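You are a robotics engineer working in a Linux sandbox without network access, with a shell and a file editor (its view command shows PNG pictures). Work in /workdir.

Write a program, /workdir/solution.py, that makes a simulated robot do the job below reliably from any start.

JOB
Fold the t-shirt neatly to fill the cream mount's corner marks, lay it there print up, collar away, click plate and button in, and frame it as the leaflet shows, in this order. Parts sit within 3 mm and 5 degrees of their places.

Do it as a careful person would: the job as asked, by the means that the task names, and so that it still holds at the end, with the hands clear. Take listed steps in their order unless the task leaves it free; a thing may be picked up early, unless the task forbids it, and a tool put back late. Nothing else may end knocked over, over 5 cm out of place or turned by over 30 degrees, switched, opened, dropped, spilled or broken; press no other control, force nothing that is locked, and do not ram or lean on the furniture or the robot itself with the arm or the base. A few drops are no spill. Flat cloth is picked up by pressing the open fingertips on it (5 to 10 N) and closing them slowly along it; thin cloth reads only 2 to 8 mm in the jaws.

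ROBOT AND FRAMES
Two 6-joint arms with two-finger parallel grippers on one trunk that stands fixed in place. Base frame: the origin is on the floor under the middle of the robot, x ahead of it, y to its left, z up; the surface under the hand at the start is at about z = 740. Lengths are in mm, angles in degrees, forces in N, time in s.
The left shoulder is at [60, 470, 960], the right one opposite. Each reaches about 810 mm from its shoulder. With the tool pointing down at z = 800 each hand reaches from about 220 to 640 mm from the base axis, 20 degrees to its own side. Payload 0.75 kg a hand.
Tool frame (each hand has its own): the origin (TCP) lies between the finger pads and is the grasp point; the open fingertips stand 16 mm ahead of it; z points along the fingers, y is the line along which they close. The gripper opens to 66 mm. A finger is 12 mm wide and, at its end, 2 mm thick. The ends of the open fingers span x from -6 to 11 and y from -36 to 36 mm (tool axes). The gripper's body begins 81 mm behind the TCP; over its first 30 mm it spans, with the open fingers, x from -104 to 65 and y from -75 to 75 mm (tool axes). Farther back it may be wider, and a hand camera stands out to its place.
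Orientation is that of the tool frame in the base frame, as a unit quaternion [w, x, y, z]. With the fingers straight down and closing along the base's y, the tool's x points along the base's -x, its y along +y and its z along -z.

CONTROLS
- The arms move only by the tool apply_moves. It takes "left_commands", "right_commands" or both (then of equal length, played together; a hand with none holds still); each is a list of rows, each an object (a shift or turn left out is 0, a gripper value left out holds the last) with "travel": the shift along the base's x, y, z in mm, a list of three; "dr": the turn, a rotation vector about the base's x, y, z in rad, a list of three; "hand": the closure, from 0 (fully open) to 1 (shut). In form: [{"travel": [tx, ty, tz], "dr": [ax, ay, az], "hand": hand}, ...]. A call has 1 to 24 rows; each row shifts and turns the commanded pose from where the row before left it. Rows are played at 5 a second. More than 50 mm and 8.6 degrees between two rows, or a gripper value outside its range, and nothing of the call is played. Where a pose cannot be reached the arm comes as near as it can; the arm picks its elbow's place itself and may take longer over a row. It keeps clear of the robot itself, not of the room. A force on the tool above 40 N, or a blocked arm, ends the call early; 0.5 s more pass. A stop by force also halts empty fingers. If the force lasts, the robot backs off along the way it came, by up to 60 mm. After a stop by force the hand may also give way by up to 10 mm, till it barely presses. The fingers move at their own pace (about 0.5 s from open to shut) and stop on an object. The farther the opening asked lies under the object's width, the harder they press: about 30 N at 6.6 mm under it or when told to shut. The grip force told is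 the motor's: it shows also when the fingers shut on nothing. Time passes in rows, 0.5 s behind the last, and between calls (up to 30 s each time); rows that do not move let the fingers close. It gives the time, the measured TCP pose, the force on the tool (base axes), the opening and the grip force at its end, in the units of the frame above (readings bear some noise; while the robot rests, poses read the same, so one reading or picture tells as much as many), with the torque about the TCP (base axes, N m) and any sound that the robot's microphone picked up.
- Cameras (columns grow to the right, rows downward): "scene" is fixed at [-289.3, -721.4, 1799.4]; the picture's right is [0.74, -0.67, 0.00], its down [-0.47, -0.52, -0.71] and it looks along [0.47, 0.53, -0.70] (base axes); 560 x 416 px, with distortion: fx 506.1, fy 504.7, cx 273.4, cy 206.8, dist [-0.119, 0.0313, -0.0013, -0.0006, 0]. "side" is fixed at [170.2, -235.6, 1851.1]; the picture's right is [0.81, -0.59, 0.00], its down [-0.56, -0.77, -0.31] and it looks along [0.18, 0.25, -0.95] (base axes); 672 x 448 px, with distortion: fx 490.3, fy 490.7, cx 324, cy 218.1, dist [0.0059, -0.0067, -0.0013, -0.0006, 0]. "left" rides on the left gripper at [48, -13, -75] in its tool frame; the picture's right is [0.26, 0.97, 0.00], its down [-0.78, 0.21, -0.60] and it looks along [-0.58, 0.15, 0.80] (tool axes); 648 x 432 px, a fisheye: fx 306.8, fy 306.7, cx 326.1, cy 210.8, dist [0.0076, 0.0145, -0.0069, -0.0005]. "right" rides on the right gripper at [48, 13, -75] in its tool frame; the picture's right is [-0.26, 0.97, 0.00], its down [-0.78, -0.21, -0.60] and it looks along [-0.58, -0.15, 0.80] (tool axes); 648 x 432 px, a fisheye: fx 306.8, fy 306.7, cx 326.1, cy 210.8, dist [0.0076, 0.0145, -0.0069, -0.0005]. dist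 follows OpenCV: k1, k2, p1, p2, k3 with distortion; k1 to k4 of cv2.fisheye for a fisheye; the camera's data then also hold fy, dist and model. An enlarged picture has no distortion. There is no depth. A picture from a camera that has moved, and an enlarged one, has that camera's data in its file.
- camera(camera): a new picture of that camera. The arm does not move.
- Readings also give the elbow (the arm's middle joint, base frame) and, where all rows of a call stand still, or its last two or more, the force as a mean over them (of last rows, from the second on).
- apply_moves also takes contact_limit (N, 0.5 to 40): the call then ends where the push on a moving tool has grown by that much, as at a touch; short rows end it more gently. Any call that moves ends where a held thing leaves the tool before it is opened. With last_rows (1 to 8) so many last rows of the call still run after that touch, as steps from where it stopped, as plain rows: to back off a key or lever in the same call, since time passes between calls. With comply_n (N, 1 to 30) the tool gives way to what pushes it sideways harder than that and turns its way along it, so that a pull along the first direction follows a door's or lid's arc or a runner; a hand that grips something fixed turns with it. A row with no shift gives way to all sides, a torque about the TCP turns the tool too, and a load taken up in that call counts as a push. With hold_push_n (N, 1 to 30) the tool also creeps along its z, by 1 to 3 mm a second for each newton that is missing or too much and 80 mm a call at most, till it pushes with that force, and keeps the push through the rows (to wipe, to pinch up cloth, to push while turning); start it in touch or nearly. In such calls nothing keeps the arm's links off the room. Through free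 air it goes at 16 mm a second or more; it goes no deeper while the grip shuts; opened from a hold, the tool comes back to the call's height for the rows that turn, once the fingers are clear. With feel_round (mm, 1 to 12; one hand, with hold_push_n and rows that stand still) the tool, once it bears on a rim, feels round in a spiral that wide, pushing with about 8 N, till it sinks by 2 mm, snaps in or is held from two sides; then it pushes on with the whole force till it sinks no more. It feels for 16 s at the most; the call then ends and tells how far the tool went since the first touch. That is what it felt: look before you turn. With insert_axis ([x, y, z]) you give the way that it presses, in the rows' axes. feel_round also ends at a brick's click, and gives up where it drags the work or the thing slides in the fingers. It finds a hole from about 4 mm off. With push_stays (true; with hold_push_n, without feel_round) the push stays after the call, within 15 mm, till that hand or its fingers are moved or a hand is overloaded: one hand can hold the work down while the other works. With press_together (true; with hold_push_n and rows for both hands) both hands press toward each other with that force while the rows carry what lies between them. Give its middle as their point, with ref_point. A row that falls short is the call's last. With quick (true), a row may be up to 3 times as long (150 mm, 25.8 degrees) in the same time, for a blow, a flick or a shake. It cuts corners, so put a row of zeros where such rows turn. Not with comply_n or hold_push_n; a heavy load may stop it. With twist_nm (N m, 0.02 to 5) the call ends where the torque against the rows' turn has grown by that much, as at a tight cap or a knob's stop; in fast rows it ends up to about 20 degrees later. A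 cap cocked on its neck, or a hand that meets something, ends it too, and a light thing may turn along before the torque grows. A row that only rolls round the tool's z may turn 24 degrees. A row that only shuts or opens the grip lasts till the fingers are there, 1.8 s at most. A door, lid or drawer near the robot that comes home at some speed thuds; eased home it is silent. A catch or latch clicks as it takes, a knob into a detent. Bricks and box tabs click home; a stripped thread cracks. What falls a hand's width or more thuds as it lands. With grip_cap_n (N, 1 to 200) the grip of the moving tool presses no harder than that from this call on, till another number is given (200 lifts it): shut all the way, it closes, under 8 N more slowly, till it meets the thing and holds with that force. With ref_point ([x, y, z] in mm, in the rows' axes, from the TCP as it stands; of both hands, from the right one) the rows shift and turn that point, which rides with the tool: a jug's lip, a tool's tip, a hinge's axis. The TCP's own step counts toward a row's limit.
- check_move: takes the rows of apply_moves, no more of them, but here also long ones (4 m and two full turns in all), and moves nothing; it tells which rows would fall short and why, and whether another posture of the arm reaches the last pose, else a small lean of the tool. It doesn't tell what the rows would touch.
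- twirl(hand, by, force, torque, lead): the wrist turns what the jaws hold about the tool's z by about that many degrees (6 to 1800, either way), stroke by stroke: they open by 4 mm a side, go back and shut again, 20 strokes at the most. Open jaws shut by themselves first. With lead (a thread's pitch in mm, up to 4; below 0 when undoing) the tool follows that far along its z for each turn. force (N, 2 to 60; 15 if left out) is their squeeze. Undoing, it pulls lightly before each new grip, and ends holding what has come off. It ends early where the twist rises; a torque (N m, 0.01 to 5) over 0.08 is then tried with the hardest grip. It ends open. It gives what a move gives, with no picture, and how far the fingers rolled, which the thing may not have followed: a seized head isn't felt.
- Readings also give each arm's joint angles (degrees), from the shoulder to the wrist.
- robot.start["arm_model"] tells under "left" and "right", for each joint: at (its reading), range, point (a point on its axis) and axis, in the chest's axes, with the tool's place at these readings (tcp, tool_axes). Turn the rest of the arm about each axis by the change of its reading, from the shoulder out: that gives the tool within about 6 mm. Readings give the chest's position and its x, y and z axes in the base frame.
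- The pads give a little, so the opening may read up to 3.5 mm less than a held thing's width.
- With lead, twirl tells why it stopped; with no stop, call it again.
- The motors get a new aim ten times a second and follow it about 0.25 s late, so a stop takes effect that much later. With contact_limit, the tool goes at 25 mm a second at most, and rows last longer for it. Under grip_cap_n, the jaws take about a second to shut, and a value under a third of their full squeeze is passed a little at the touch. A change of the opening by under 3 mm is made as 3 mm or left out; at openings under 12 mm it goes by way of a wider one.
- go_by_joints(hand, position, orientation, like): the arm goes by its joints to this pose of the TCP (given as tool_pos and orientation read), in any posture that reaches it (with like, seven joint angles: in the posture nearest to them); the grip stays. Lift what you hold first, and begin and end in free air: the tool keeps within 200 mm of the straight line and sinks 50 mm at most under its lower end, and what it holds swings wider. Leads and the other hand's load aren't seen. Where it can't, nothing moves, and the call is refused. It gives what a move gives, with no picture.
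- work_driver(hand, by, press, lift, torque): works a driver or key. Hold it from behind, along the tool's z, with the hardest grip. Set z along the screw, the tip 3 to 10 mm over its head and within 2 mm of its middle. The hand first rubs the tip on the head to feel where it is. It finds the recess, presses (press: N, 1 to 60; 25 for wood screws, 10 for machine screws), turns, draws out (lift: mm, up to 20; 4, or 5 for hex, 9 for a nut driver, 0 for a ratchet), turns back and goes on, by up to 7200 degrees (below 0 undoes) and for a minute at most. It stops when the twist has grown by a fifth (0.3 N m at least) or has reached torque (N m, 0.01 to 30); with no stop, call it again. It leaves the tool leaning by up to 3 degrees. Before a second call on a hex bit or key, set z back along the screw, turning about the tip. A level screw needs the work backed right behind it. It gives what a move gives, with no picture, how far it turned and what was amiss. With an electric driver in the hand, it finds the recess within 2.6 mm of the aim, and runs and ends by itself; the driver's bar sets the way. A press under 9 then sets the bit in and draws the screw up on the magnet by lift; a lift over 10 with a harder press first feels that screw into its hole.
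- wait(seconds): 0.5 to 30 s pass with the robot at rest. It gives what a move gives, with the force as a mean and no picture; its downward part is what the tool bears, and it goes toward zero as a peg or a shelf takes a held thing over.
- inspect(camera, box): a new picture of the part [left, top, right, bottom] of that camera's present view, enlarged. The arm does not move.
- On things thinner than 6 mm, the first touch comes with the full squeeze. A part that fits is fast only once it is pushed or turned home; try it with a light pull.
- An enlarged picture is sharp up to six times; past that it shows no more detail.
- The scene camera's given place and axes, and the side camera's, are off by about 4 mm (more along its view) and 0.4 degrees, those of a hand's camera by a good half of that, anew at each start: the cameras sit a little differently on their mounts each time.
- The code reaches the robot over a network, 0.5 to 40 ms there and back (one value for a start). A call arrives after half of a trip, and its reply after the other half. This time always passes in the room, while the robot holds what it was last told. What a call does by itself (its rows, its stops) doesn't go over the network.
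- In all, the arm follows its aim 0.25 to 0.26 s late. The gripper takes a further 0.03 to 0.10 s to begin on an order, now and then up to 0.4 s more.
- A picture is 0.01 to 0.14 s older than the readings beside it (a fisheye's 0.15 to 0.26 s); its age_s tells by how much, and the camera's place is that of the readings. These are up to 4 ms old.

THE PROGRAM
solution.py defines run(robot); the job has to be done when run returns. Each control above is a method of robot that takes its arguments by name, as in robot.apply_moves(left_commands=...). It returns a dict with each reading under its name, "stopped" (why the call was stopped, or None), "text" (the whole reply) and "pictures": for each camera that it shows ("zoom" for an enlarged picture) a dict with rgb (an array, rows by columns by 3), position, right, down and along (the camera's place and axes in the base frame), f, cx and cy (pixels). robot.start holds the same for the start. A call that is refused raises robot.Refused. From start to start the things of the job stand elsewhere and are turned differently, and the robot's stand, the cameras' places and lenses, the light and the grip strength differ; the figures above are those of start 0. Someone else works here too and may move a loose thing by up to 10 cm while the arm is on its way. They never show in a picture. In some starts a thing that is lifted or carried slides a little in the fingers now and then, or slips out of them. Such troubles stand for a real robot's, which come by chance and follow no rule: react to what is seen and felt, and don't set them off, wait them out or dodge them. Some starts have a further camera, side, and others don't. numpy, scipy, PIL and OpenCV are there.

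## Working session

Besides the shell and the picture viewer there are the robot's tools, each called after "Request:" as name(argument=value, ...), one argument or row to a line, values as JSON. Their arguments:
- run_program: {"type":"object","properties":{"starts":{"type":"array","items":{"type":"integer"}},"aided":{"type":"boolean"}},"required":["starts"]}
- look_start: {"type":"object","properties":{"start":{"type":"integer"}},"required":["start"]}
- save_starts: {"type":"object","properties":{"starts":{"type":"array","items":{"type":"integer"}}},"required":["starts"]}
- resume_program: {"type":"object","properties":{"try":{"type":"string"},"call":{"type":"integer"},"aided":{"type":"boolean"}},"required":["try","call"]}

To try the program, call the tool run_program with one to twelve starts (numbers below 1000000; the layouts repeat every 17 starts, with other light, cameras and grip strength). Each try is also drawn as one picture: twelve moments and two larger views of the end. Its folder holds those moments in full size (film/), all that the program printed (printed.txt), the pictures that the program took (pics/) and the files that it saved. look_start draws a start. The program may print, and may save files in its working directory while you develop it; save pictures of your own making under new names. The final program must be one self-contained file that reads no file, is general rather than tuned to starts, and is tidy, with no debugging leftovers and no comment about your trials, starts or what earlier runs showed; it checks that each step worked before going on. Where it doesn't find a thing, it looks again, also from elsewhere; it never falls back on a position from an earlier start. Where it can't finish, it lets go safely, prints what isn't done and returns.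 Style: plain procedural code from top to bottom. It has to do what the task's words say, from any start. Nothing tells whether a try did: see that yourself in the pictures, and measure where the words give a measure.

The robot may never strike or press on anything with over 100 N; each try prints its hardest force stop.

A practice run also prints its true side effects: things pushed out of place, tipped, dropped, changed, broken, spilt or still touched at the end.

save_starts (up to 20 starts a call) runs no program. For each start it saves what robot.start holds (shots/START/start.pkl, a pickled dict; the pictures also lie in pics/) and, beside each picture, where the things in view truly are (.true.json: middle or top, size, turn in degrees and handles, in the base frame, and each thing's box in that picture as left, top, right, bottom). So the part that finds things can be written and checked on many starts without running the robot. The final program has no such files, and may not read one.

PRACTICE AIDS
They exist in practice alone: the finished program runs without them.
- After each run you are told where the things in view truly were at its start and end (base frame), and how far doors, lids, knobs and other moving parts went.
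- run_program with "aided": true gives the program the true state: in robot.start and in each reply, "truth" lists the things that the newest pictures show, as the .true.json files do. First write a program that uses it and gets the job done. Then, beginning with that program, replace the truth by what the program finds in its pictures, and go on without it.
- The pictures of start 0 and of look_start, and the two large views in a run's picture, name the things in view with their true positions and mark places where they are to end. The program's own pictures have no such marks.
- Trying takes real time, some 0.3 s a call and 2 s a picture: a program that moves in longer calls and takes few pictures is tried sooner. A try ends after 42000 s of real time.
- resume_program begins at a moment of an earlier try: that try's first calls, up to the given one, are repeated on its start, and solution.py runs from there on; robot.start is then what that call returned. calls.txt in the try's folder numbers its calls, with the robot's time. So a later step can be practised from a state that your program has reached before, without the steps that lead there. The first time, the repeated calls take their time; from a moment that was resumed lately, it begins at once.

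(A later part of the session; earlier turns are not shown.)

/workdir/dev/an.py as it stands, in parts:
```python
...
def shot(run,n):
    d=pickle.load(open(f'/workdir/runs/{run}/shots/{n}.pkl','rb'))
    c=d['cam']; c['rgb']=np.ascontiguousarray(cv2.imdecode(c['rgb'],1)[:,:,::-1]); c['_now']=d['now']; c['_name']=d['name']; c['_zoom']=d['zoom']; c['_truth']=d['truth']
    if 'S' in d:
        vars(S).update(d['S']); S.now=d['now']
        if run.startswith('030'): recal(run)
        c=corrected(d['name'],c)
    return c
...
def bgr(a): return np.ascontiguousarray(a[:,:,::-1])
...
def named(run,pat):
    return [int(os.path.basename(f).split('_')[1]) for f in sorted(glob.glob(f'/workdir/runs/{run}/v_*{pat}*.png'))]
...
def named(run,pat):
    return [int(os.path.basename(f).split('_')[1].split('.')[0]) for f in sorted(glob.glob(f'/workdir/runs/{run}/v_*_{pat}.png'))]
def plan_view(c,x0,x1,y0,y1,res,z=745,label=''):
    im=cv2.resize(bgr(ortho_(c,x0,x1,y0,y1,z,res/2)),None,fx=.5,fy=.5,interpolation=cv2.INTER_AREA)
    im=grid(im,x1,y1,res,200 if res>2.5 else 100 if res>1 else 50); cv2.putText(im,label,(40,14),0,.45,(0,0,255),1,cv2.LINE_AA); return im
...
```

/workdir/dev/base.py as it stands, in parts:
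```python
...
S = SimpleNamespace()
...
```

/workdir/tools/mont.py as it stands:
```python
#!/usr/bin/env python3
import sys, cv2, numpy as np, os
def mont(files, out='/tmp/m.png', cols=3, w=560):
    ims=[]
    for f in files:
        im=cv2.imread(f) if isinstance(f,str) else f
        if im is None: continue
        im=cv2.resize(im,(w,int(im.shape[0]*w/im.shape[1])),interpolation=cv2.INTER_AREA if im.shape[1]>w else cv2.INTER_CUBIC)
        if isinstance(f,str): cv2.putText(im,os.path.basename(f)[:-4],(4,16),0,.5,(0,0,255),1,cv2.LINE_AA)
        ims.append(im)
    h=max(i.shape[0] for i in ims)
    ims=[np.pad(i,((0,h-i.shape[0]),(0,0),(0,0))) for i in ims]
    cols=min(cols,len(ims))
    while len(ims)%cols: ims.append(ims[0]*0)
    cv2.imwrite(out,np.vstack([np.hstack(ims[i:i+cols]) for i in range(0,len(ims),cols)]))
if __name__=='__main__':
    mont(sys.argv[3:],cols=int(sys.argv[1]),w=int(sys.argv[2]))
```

```bash
cd /workdir && for s in 238 240; do grep -E "^(\{|pinch|half|strip|packet|laid|CLOSE)" runs/034_start$s/log.txt | sed -E "s/'//g; s/array//g; s/ +/ /g" | cut -c1-200; echo; done; grep -E "^pinch" runs/034_start252/log.txt | head -4 | sed -E "s/'//g; s/array//g; s/ +/ /g"; python3 - <<'E'
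exec(open('/workdir/dev/an.py').read())
ims=[]
for run in ('034_start238','034_start240'):
    for pat in ('half','strip','held','packet','towed','laid','laids'):
        for n in named(run,pat):
            c=shot(run,n)
            if pat in('half','strip','packet'): ims.append(plan_view(c,S.edge-80,S.edge+360,S.lane-220,S.lane+220,1.4,748,pat))
            elif pat in('laid','towed'): ims.append(plan_view(c,S.mount[0]-160,S.mount[0]+160,S.mount[1]-160,S.mount[1]+160,1,755,pat))
            else: ims.append(bgr(c['rgb']))
mont(ims,cols=6,w=315)
E
```

```text
{press: 3, close: 4, push: 7, sleeve: 15, inset: 15, shoulder: 24, height: 130, pointed: 1, tow: 28, lead: 8, grab: 36}
pinch [(left, ([357. , 10.6, 740. ]), ([ 0.2, -10.4, 1. ]), 2.4)]
pinch [(left, ([447. , 182.4, 740. ]), ([ 0.5, -5.8, 1.2]), 2.4), (right, ([225.2, 167.6, 740. ]), ([ 1.3, 8.8, 14.5]), 0.0)]
pinch [(right, ([225.3, 162.6, 740. ]), ([ 1.2, 0.6, 15.7]), 30.0)]
pinch [(right, ([225.3, 157.6, 740. ]), ([ 0.7, 1.7, 16.3]), 30.0)]
half [191.4 48.7 745. ] 0.3 90817 [ 5. 63.1 86.7] [[123, 127, 130, 154, 127], [133, 132, 133, 168, 144]]
pinch [(left, ([227.7, -75.8, 740. ]), ([-0.3, -1.9, 3.1]), 2.1), (right, ([ 450.2, -102.1, 740. ]), ([1.9, 6.7, 2.5]), 3.3)]
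strip [189.7 79.3 745. ] -2.4 62793 [11.6 45.4 65. ] [[90, 97, 137, 129, 102], [86, 90, 85, 79, 74]]
pinch [(left, ([493.6, 146.4, 740. ]), ([ 8.5, -7.5, 4. ]), 1.8), (right, ([522.7, 9.8, 740. ]), ([7.2, 6.9, 5.9]), 2.1)]
packet [ 3.5 28. 0. ] yaw 0.0 size 177 230 fill 0.81
pinch [(right, ([348.6, 110.7, 740. ]), ([ 1.2, 11.9, 5.9]), 2.7)]
laid [ -4.1 -21.2 0. ] yaw -18.7 size 176 228 fill 0.79

{press: 3, close: 4, push: 7, sleeve: 15, inset: 15, shoulder: 32, height: 110, pointed: 0.6, tow: 28, lead: 8, grab: 36}
pinch [(left, ([440.8, 2.4, 740. ]), ([ 5.1, -10.6, 0.7]), 2.4)]
pinch [(left, ([522.9, 146.4, 740. ]), ([ 3.6, -6.2, 2.1]), 5.8), (right, ([301.3, 128. , 740. ]), ([ 4.5, 10. , 5.7]), 6.2)]
half [258.7 4.3 745. ] 0.9 65800 [ 4. 11.3 25.8] [[47, 65, 73, 76, 73], [128, 124, 123, 152, 130]]
pinch [(left, ([ 296.6, -116.3, 740. ]), ([ 4.7, -7.8, 1.8]), 4.3), (right, ([ 518.8, -128.1, 740. ]), ([3.9, 6.6, 3.6]), 3.4)]
strip [251.3 -8.4 745. ] 2.6 38670 [ 9.3 29.5 36.7] [[55, 69, 72, 70, 64], [36, 44, 51, 60, 66]]
CLOSE 7 row 15
CLOSE 7 row 1
CLOSE 7 row 0
CLOSE 7 row 0
CLOSE 7 row 0
pinch [(left, ([578.4, 48.4, 740. ]), ([ 5.9, -9.8, 6.8]), 2.9), (right, ([570.6, -42.6, 740. ]), ([7. , 6.2, 8.5]), 3.1)]
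CLOSE 4 row 0
CLOSE 3 row 6
CLOSE 17 row 0

pinch [(right, ([544.9, -20.3, 740. ]), ([10.6, 3.9, 7.5]), 0.0)]
pinch [(right, ([546.8, -24.9, 740. ]), ([9.2, 5.5, 6.5]), 0.0)]
pinch [(right, ([548.8, -29.5, 740. ]), ([10.5, 4.6, 8.9]), 0.0)]
pinch [(left, ([ 465.3, -164. , 740. ]), ([ 0.7, 3.4, 35.5]), 36.8)]
```

View /tmp/m.png

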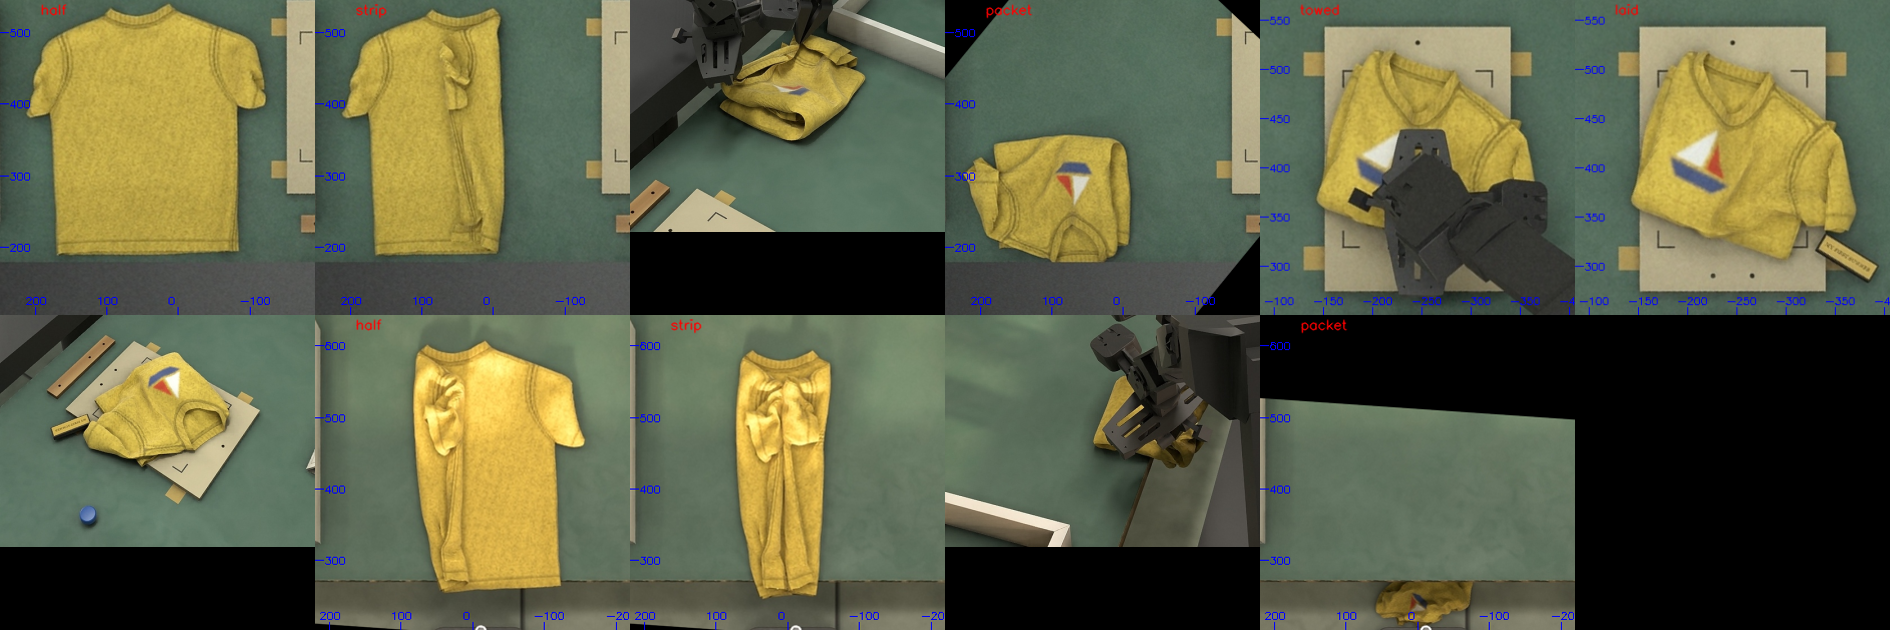

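```bash
cd /workdir && ls && ls dev tools && wc -l dev/*.py && cat dev/base.py
```

```text
__pycache__
dev
old
pics
runs
shots
solution.py
start0
tools
dev:
an.py
base.py
devtools.py
geo.py
p_1vision.py
p_2calib.py
p_3things.py
p_4parts.py
p_5frame.py
p_6shirt.py
p_7fold.py

tools:
__pycache__
b
g
l
mont.py
o
v
   57 dev/an.py
  257 dev/base.py
   88 dev/devtools.py
   18 dev/geo.py
  158 dev/p_1vision.py
  168 dev/p_2calib.py
  106 dev/p_3things.py
  175 dev/p_4parts.py
   72 dev/p_5frame.py
  107 dev/p_6shirt.py
  187 dev/p_7fold.py
 1393 total
"""Folds the t-shirt onto the mount, clicks plate and button in and sets the frame round it."""
from types import SimpleNamespace

import cv2
import numpy as np
from scipy.optimize import least_squares
from scipy.spatial import cKDTree
from scipy.spatial.transform import Rotation

HANDS = ('left', 'right')
SIDE = {'left': 1, 'right': -1}
UP = np.array([0.0, 0.0, 1.0])
TABLE = 740.0
BOARD = TABLE + 9
TIP = 16.0
UPPER_ARM, FOREARM, WRIST, ELBOW_SET = 305.9, 300.0, 199.8, 11.3

robot = None
S = SimpleNamespace()


class Stuck(Exception):
    """A step of the job could not be done."""


# ---------------------------------------------------------------- geometry

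def vec(*a):
    return np.array(a, float)


def norm(v):
    return float(np.linalg.norm(v))


def unit(v):
    return np.asarray(v, float) / max(norm(v), 1e-9)


def turn(rotation_vector):
    return Rotation.from_rotvec(rotation_vector).as_matrix()


def rotvec(R):
    return Rotation.from_matrix(R).as_rotvec()


def about_up(angle):
    return turn(UP * np.radians(angle))


def heading(angle):
    return about_up(angle)[:, 0]


def angle_of(v):
    return float(np.degrees(np.arctan2(v[1], v[0])))


def nearest(angle, to, period=180):
    return to + (angle - to + period / 2) % period - period / 2


def level(p, z=TABLE):
    return vec(p[0], p[1], z)


def attitude(yaw=0.0, lean=(0.0, 0.0)):
    """Fingers down, turned by yaw from closing along y, tips leaning toward lean (degrees, in x and y)."""
    return turn(np.radians([lean[1], -lean[0], 0.0])) @ about_up(yaw) @ np.diag([-1.0, 1.0, -1.0])


# ---------------------------------------------------------------- the arms

def shoulder(hand):
    return vec(60, 470 * SIDE[hand], 960)


def bearing(hand, p):
    return angle_of(np.asarray(p, float) - shoulder(hand))


def posture(hand, p, R):
    """Elbow and wrist for a tool pose, and by how much the arm could stretch farther."""
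    wrist = p - WRIST * R[:, 2]
    w = wrist - shoulder(hand)
    d = norm(w)
    spread = np.arccos(np.clip((UPPER_ARM ** 2 + d * d - FOREARM ** 2) / (2 * UPPER_ARM * d), -1, 1))
    tilt = np.arctan2(norm(w[:2]), w[2]) - spread
    elbow = shoulder(hand) + UPPER_ARM * (np.sin(tilt) * heading(angle_of(w)) + np.cos(tilt) * UP)
    return elbow, wrist, min(UPPER_ARM + FOREARM - 4 - d, 4 * (67 + ELBOW_SET - np.degrees(tilt)))


def arm_effects(hand, p, R, point):
    """Shift of a point on the tool and turn of the tool, for a radian of each joint and a mm of the arm's foot."""
    elbow, wrist, _ = posture(hand, p, R)
    across, forearm = heading(bearing(hand, wrist) + 90), unit(wrist - elbow)
    axes = [(shoulder(hand), UP), (shoulder(hand), across), (elbow, across), (wrist, forearm),
            (wrist, unit(np.cross(forearm, R[:, 2]))), (wrist, R[:, 2])]
    return np.c_[np.transpose([np.r_[np.cross(axis, point - origin), axis] for origin, axis in axes]), np.eye(6, 3)]


def offset_pose(hand, p, R, sign):
    """From a pose as read to the true one (sign 1) or back (sign -1)."""
    x = sign * arm_effects(hand, p, R, p) @ S.arm_error[hand]
    return p + x[:3], turn(x[3:]) @ R


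def read_pose(hand):
    w, x, y, z = S.now[hand + '_orientation']
    return vec(*S.now[hand + '_tool_pos']), Rotation.from_quat([x, y, z, w]).as_matrix()


def pose(hand):
    """True place of the fingertips' middle, and attitude."""
    p, R = offset_pose(hand, *read_pose(hand), 1)
    return p + TIP * R[:, 2], R


def tip_of(hand):
    return pose(hand)[0]


def aim_of(hand):
    return S.aim[hand][0]


def force(hand):
    return vec(*S.now[hand + '_contact_force'])


def gap(hand):
    return S.now[hand + '_finger_gap']


def note(reply):
    S.now.update({k: v for k, v in reply.items() if k != 'pictures'})
    return reply


def command_for(hand, p, R):
    """The pose to command so that the arm comes to read p, R: it leads by the joints' sag and by their friction."""
    J = arm_effects(hand, p, R, p)[:, :6]
    before, Q = S.reading[hand]
    weights = np.repeat([1, 200], 3)
    turned = np.linalg.lstsq(J * weights[:, None], np.r_[p - before, rotvec(R @ Q.T)] * weights, rcond=0.02)[0]
    S.sense[hand], S.reading[hand] = np.clip(S.sense[hand] + np.degrees(turned) / 0.12, -1, 1), (p, R)
    elbow, wrist, _ = posture(hand, p, R)
    reach, forearm = norm((wrist - shoulder(hand))[:2]), norm((wrist - elbow)[:2])
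    sag, play = vec(0, -0.0024 * reach, -0.002 * forearm, 0, 0, 0), vec(0.28, 0.0013 * reach, 0.0019 * forearm, 0.06, 0.12, 0.28)
    lead = J @ np.radians(sag + play * S.sense[hand])
    return p + lead[:3], turn(lead[3:]) @ R


def take_stand(hand, keep_aim=False):
    """Reckons the next rows from where the hand has got to."""
    S.reading[hand] = read_pose(hand)
    S.sent[hand] = command_for(hand, *read_pose(hand))
    if not keep_aim:
        S.aim[hand] = pose(hand)


def begin(given):
    global robot
    robot = given
    S.now, S.reading, S.sent, S.aim, S.opening = {}, {}, {}, {}, {}
    S.sense = {h: np.zeros(6) for h in HANDS}
    S.arm_error = {h: np.zeros(9) for h in HANDS}
    S.lens_error = {name: np.zeros(6) for name in robot.start['pictures']}
    S.cameras = {name: {**c, 'rgb': None, 'size': c['rgb'].shape[1::-1]} for name, c in robot.start['pictures'].items()}
    note(robot.start)
    for h in HANDS:
        take_stand(h)
        S.opening[h] = min(gap(h), 66.0)


def within_reach(hand, tip, R):
    """The attitude, leant outward as little as the reach to this point asks for."""
    axis = heading(bearing(hand, tip) - 90)
    for angle in range(80):
        leant = turn(np.radians(angle) * axis) @ R
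        if posture(hand, tip - TIP * leant[:, 2], leant)[2] > 0:
            break
    return leant


def way(tip=None, R=None, opening=None, speed=240.0, rows=1):
    """A waypoint of the fingertips; what is left out stays as it is."""
    return SimpleNamespace(tip=tip, R=R, opening=opening, speed=speed, rows=rows)


def plan(legs):
    """Poses and openings, row by row, for legs that each give a waypoint by hand. The hands keep in step."""
    hands = [h for h in HANDS if any(h in leg for leg in legs)]
    at = {h: (*S.aim[h], S.opening[h]) for h in hands}
    steps = []
    for leg in legs:
        to, n = dict(at), 1
        for h, w in leg.items():
            to[h] = tuple(old if new is None else new for old, new in zip(at[h], (w.tip, w.R, w.opening)))
            angle = np.degrees(norm(rotvec(to[h][1] @ at[h][1].T)))
            n = max(n, w.rows, int(np.ceil(norm(to[h][0] - at[h][0]) * 5 / w.speed - 1e-6)), int(np.ceil(angle / 8)))
        for s in np.arange(1, n + 1) / n:
            step = {}
            for h in hands:
                (t0, R0, g0), (t1, R1, g1) = at[h], to[h]
                tip = t0 + s * (t1 - t0)
                step[h] = (tip, within_reach(h, tip, turn(s * rotvec(R1 @ R0.T)) @ R0), g0 + s * (g1 - g0))
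            steps.append(step)
        at = to
    return steps


def rows_for(step):
    """Command rows by hand that lead to one planned step, each within a row's limits."""
    moves = {}
    for h, (tip, R, opening) in step.items():
        p, Q = command_for(h, *offset_pose(h, tip - TIP * R[:, 2], R, -1))
        moves[h] = (p - S.sent[h][0], rotvec(Q @ S.sent[h][1].T), 1 - float(np.clip(opening, 0, 66)) / 66)
        S.sent[h], S.aim[h], S.opening[h] = (p, Q), (tip, R), opening
    n = 1 + int(max(max(norm(shift) / 49.9, np.degrees(norm(spin)) / 8.55) for shift, spin, _ in moves.values()))
    return {h: n * [{'travel': (shift / n).tolist(), 'dr': (spin / n).tolist(), 'hand': closure}]
            for h, (shift, spin, closure) in moves.items()}


def move(legs, **options):
    """Plays the legs. True if they were played to their end."""
    steps = plan(legs)
    while steps:
        rows = {h: [] for h in steps[0]}
        while steps and max(map(len, rows.values())) <= 21:
            for h, more in rows_for(steps.pop(0)).items():
                rows[h] += more
        reply = note(robot.apply_moves(**{h + '_commands': r for h, r in rows.items()}, **options))
        cut = bool(reply['stopped']) or 'out of reach' in reply['text']
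        for h in rows:
            take_stand(h, keep_aim=not cut and 'hold_push_n' not in options)
        if cut:
            return False
    return True


def go(hand, *ways, **options):
    return move([{hand: w} for w in ways], **options)


def go_both(*pairs, **options):
    return move([dict(zip(HANDS, pair)) for pair in pairs], **options)


def settle(*hands, within=1.5, degrees=1.0, rounds=3):
    """Goes on toward their aims till the hands rest there."""
    for _ in range(rounds):
        off = [h for h in hands if norm((aim_of(h) - tip_of(h)) * (1, 1, 0.6)) > within
               or np.degrees(norm(rotvec(S.aim[h][1] @ pose(h)[1].T))) > degrees]
        if not off or not move([{h: way() for h in off}]):
            break
```

```bash
cd /workdir && cat dev/p_6shirt.py dev/p_7fold.py; cat /tmp/e.py
```

```text
# ---------------------------------------------------------------- seeing the shirt

def cloth(m):
    """Mask of the shirt on a chart; in sunlight its yellow is bleached."""
    beside_mount = (abs(m.points - S.mount)[..., :2] > MOUNT + 20).any(-1)
    bleached = (m.rgb[..., 0] >= 250) & (m.rgb[..., 1] >= 235) & (beside_mount | (m.rgb[..., 1] >= 245) & (m.rgb[..., 2] < 190))
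    return opened(closed(yellow(m.rgb) | bleached, 3), 7 / m.step)


def shirt_in(c, centre, half, step=1.0):
    """The shirt's outline, its area and the outline of what shows of its print, or None."""
    m = chart(c, centre, half, step)
    lines = [line for line in outlines(m, cloth(m)) if area(line) > 8000]
    if not lines:
        return None
    return SimpleNamespace(line=lines[0], area=area(lines[0]))


def along(polygon, step=3.0):
    """Points along a closed polygon."""
    return np.vstack([np.linspace(a, b, int(norm(b - a) / step) + 1, endpoint=False) for a, b in zip(polygon, np.roll(polygon, -1, 0))])


def fit_shape(line, polygon, yaws=range(0, 360, 20)):
    """Origin and axes at which a polygon fits an outline best, and how far the outline's points lie off it."""
    model, points = along(np.c_[polygon, np.zeros(len(polygon))]), line[::4]
    tree, fits = cKDTree(model), []
    for yaw in yaws:
        R = about_up(yaw)
        origin = points.mean(0) - R @ model.mean(0)
        for _ in range(25):
            misses, index = tree.query((points - origin) @ R)
            weights = 1 / (1 + (misses / 10) ** 2)
            a, b = np.average(model[index], 0, weights), np.average(points, 0, weights)
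            H = (points - b).T @ ((model[index] - a) * weights[:, None])
            R = about_up(angle_of((H[0, 0] + H[1, 1], H[1, 0] - H[0, 1])))
            origin = b - R @ a
        fits.append(SimpleNamespace(origin=origin, R=R, misses=misses))
    return min(fits, key=lambda fit: np.minimum(fit.misses, 25).mean())


def farthest(line, near, direction, within=30):
    """The outline's tip in a direction, among its points near a place."""
    distance = np.linalg.norm((line - near)[:, :2], axis=1)
    points = line[distance < max(within, distance.min() + 5)]
    reach = points @ unit(direction)
    return points[reach > reach.max() - 1.5].mean(0)


def mirrored(half):
    return np.vstack([half, (half * (1, -1))[::-1]])


HEAP = vec([0, 2], [-24, -36], [-22, -59], [55, -148], [96, -156], [127, -151], [171, -107], [180, -60], [171, 1],
           [134, -1], [62, -13], [36, -24])
FLAT = mirrored(vec([0, 127], [200, 129], [212, 160], [255, 166], [315, 110], [345, 42], [333, 15]))
FOLD = 75.0


def find_shirt(name, centre=None, half=240):
    centre = vec(S.edge + 170, S.lane, TABLE + 5) if centre is None else centre
    shirt = shirt_in(keep(name, view(centre, half)), centre, half)
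    if shirt is None:
        raise Stuck('the shirt was not found')
    return shirt


def find_heap():
    """The heap's hem corner and sleeve tip, and axes that run from the one to the other."""
    rough = shirt_in(picture(overhead()), on_mount(0, 300, TABLE + 5), (240, 400), 2.0)
    line = find_shirt('heap', rough.line.mean(0), 160).line
    heap = fit_shape(line, HEAP)
    heap.corner = farthest(line, heap.origin, heap.R @ heading(130))
    heap.sleeve = farthest(line, heap.origin + 171 * heap.R[:, 0], heap.R @ heading(50))
    heap.yaw = angle_of(heap.sleeve - heap.corner)
    say('heap', heap.corner, round(heap.yaw, 1), round(norm(heap.sleeve - heap.corner)), np.percentile(heap.misses, [50, 90]))
    return heap


def on_heap(heap, x, y, z=TABLE):
    return level(heap.corner + about_up(heap.yaw) @ vec(x, y, 0), z)


def on_shirt(shirt, s, d, z=TABLE):
    return level(shirt.origin + shirt.R @ vec(s, d, 0), z)


def side_edge(shirt, s, side):
    """How far from the middle line the shirt's edge lies on one side, this far from the hem."""
    local = (shirt.line - shirt.origin) @ shirt.R
    return (side * local[abs(local[:, 0] - s) < 8, 1]).max()


def find_laid(name, folded=()):
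    """The shirt as it lies face down, with the sides that are folded in."""
    shirt = find_shirt(name)
    shape = FLAT.copy()
    for side in folded:
        out = side * shape[:, 1] > FOLD
        shape[out] = np.c_[np.minimum(shape[out, 0] * 1.045, 330), np.full(out.sum(), side * FOLD)]
    fit = fit_shape(shirt.line, shape, (0,))
    vars(shirt).update(vars(fit))
    say(name, shirt.origin, round(angle_of(shirt.R[:, 0]), 1), round(shirt.area), np.percentile(shirt.misses, [50, 90, 100]),
        [[round(side_edge(shirt, s, side)) for s in (15, 100, 180, 255, 310)] for side in (1, -1)])
    return shirt


# ---------------------------------------------------------------- handling cloth

def stand_back(*hands):
    hands = hands or HANDS
    move([{h: way(level(aim_of(h), max(aim_of(h)[2], 860))) for h in hands}, {h: rest(h) for h in hands}])


def level_grip(hand, point, yaw):
    """An attitude near this yaw that reaches a point with both fingertips level."""
    outward = bearing(hand, point)
    for share in np.linspace(0, 1, 7):
        turned = yaw + share * (nearest(outward, yaw) - yaw)
        for lean in range(0, 46 if share == 1 else 21, 2):
            R = attitude(turned, lean * heading(nearest(turned, outward, 180) if abs(nearest(turned, outward, 360) - outward) > 90 else turned))
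            if posture(hand, point - TIP * R[:, 2], R)[2] > 12:
                return R
    return R


def holds_cloth(*hands):
    return all(gap(h) > 0.8 for h in hands)


def pinch(spots, opening=30, thickness=3):
    """Pinches up cloth. spots gives by hand a point, an attitude and the way into the cloth. True if all hold it."""
    for attempt in range(3):
        tips = {h: point + 5 * attempt * inward - level(R[:, 0], 0) * (3 - 12 * np.clip(R[2, 0], -0.33, 0.33))
                for h, (point, R, inward) in spots.items()}
        if not attempt:
            move([{h: way(tips[h] + 90 * UP, spots[h][1], opening) for h in spots}])
        move([{h: way(tips[h] + (thickness + 14) * UP, opening=opening) for h in spots}])
        settle(*spots, within=2.5, degrees=1.5, rounds=2)
        move([{h: way(tips[h] - 3 * UP, rows=2) for h in spots}, {h: way(rows=V['press']) for h in spots},
              {h: way(tips[h] - 5 * UP, opening=0, rows=V['close']) for h in spots}, {h: way() for h in spots}],
             hold_push_n=V['push'], insert_axis=[0, 0, -1])
        say('pinch', [(h, tips[h], tip_of(h) - tips[h], gap(h)) for h in spots])
        move([{h: way(aim_of(h) + 22 * UP, rows=2) for h in spots}])
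        spots = {h: spot for h, spot in spots.items() if not holds_cloth(h)}
        if not spots:
            return True
    return False


def release(*hands, opening=30, away=None):
    """Opens the fingers and draws them out of the cloth."""
    away = away or {h: 0 * UP for h in hands}
    move([{h: way() for h in hands}, {h: way(opening=opening) for h in hands},
          {h: way(aim_of(h) + away[h] - 30 * S.aim[h][1][:, 2], speed=100) for h in hands}])


def swing(ends, heights, pointed=0.0, n=8, speed=140, attitudes=None):
    """Carries what the hands hold over to their ends, in arcs that are round or more pointed."""
    starts = {h: S.aim[h] for h in ends}
    legs = []
    for t in np.linspace(0, np.pi, n + 1)[1:]:
        s = (1 - np.cos(t)) / 2
        rise = (1 - pointed) * np.sin(t) + pointed * (1 - abs(2 * s - 1))
        legs.append({h: way(tip + s * (ends[h] - tip) + rise * heights[h] * UP,
                            turn(s * rotvec((attitudes or {}).get(h, R) @ R.T)) @ R, speed=speed) for h, (tip, R) in starts.items()})
    return move(legs)


def draw_heap_near(heap):
    """Drags the heap by its sleeve tip till the left hand can reach its hem corner."""
    shift = next(shift for shift in np.arange(60, 300, 10)[:, None] * heading(100)
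                 if norm((heap.corner + shift - shoulder('left'))[:2]) < 625)
    point = on_heap(heap, norm(heap.sleeve - heap.corner) - 8, -14)
    if pinch({'right': (point, level_grip('right', point, heap.yaw + 45), heading(heap.yaw - 130))}, 24):
        go('right', way(level(point + shift, TABLE + 14), speed=120))
    release('right')
    stand_back('right')


def take_hem(heap):
    """Takes the hem corner that sticks out of the heap in the left hand, and the one on its top in the right."""
    corner, other = on_heap(heap, 9, -7), on_heap(heap, 58, -113, TABLE + 20)
    if not pinch({'left': (corner, level_grip('left', corner, heap.yaw - 65), heading(heap.yaw - 50))}, 36):
        return False
    go('left', way(on_heap(heap, 33, 60, TABLE + 40), attitude(0, (0, -20))))
    go('right', way(other + 100 * UP, within_reach('right', other, attitude(heap.yaw + 5)), 30), way(other + 25 * UP))
    settle('right', within=3, degrees=2, rounds=1)
    go('right', way(other, speed=60), way(opening=0), way(other + 50 * UP))
    say('hem', gap('left'), gap('right'))
    return holds_cloth(*HANDS)


def lay_out():
    """Lifts the shirt by its hem corners and lays it toward the robot, so that it lies face down, collar away."""
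    def both(x, z, width=122, lean=20, speed=240):
        return [way(vec(S.edge + x, S.lane + SIDE[h] * width, z), attitude(0, (lean, -SIDE[h] * lean)), speed=speed) for h in HANDS]

    laid = go_both(both(135, 950, 90), both(165, 1130), both(285, 1100), both(295, 1070), both(205, 950, lean=12),
                   both(115, 840, lean=4), both(15, 765, lean=0), both(0, 752, lean=0, speed=60))
    release(*HANDS, opening=24)
    stand_back()
    return laid


def fold_side(shirt, near):
    """Folds one side in: the hand on that side takes the sleeve, the other one the edge by the hem."""
    side, far = SIDE[near], 'right' if near == 'left' else 'left'
    yaw, inward = angle_of(shirt.R[:, 0]), -side * shirt.R[:, 1]
    places = {near: (255, side_edge(shirt, 255, side) - 15), far: (35, side_edge(shirt, 35, side) - 10)}
    points = {h: on_shirt(shirt, s, side * d) for h, (s, d) in places.items()}
    yaws = {near: yaw - side * V['sleeve'], far: yaw + side * 80}
    if pinch({h: (points[h], level_grip(h, points[h], yaws[h]), inward) for h in HANDS}):
        swing({h: on_shirt(shirt, s, side * (2 * FOLD - d), TABLE + 16) for h, (s, d) in places.items()},
              {h: 0.7 * (d - FOLD) for h, (s, d) in places.items()}, n=6)
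    release(*HANDS, opening=26)
    stand_back()


def fold_in_half(shirt):
    """Folds the collar end over onto the hem, a shoulder in each hand."""
    spots, ends, attitudes = {}, {}, {}
    for h in HANDS:
        outward = shirt.R @ unit(vec(1, 1.3 * SIDE[h], 0))
        corner = farthest(shirt.line, on_shirt(shirt, 328, SIDE[h] * FOLD), outward)
        point = level(corner - V['inset'] * unit(shirt.R @ vec(1, SIDE[h], 0)))
        yaw = bearing(h, point)
        spots[h] = (point, within_reach(h, point - 15 * UP, attitude(yaw, 30 * heading(yaw))), -outward)
        s, d, _ = (point - shirt.origin) @ shirt.R
        ends[h], attitudes[h] = on_shirt(shirt, 328 - s, d, TABLE + 24), attitude(-SIDE[h] * 35, (0, -SIDE[h] * 20))
    if pinch(spots, V['shoulder'], 8):
        swing(ends, {h: V['height'] for h in HANDS}, V['pointed'], 10, 180, attitudes)
    keep('held', view(on_shirt(shirt, 90, 0), 170, 'scene'))
    release(*HANDS, opening=26, away={h: -8 * shirt.R[:, 0] for h in HANDS})
    stand_back()


TRAIL = 140.0


def find_packet(name, centre, toward):
    shirt = find_shirt(name, centre, 170)
    packet = box_round(shirt.line, toward)
    say(name, packet.middle - centre, 'yaw %.1f size %.0f %.0f fill %.2f' % (packet.yaw, packet.length, packet.width, shirt.area / packet.length / packet.width))
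    return packet


def tow(axle, facing, stops, last):
    """Waypoints that lead the packet, which trails the hand like a cart, from stop to stop and turn it to a last heading."""
    ways = []
    for stop in stops + [None]:
        ahead = nearest(last if stop is None else angle_of(stop - axle), facing, 360)
        for angle in np.linspace(facing, ahead, 2 + int(abs(ahead - facing) / 8))[1:]:
            ways.append(way(level(axle + TRAIL * heading(angle), TABLE + V['tow']), attitude(angle + 80), speed=140))
        if stop is not None:
            axle, facing = stop, ahead
            ways.append(way(level(axle + TRAIL * heading(ahead), TABLE + V['tow']), speed=140))
    return ways


def tow_to_mount(packet):
    ahead = heading(packet.yaw)
    point = level(packet.middle + (packet.length / 2 - V['lead']) * ahead)
    if pinch({'right': (point, level_grip('right', point, packet.yaw + 90), -ahead)}, V['grab'], 12):
        end = on_mount(V['lead'] - packet.length / 2, 0, BOARD + 10)
        go('right', way(level(point + 40 * ahead, TABLE + V['tow']), speed=100),
           *tow(point + (40 - TRAIL) * ahead, packet.yaw, [on_mount(-25, 190), end + vec(TRAIL + 20, 0, 0)], -180), way(end, attitude(-90), speed=60))
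    keep('towed', view(S.mount, 170))
    release('right', opening=V['grab'])
    stand_back('right')


def clear_way():
    """Moves frame, plate and button from where the shirt is to be folded."""
    S.edge = min(S.mount[0] - 225, 305)
    S.lane = min(max(S.mount[1] + 275, 0), S.mount[1] + 420)
    frame = find_frame()
    if frame.top[1] - abs(frame.R[1, :2]) @ FRAME < S.lane + 190:
        shift_frame(vec(S.mount[0] - 30, min(S.lane + 330, S.mount[1] + 715), 0))
        stand_back('left')
    park_parts()


def park_parts():
    found = True
    for name, place in (('plate', on_mount(-60, -200)), ('button', on_mount(20, -210))):
        line = look_for(name)
        found &= line is not None
        if line is not None and line.mean(0)[1] > S.mount[1] - 110:
            park_part(name, place)
            stand_back('right')
    return found
def run(r):
    global V
    dev_begin(r); k=start_no()//17; i=start_no()%17
    V=dict(press=3,close=4,push=7,sleeve=[15,75][i%2],inset=15,shoulder=[24,32][i//2%2],height=[130,110,110][i%3],pointed=[1,0,.6][i%3],tow=[28,36][i//4%2],lead=[8,3][i%2],grab=[36,30][i%2])
    say(V)
    try:
        calibrate(); clear_way(); heap=find_heap()
        if norm((heap.corner-shoulder('left'))[:2])>660 or look_for('plate') is None:
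            draw_heap_near(heap); park_parts(); heap=find_heap()
        t=shirt()['own_corners']; say('truthA',(vec(*t[0])-heap.corner)@about_up(heap.yaw),'B',(vec(*t[1])-heap.corner)@about_up(heap.yaw))
        take_hem(heap); lay_out()
        fold_side(find_laid('flat'),'left'); fold_side(find_laid('half',[1]),'right')
        s=find_laid('strip',[1,-1]); fold_in_half(s)
        p=find_packet('packet',on_shirt(s,75,0,755),0); snap('packets',p.middle,150,'scene'); tow_to_mount(p)
        find_packet('laid',on_mount(0,0,760),0); snap('laids',S.mount,160,'scene'); shirt()
    except Stuck as e: say('STUCK',e)
    done()
```

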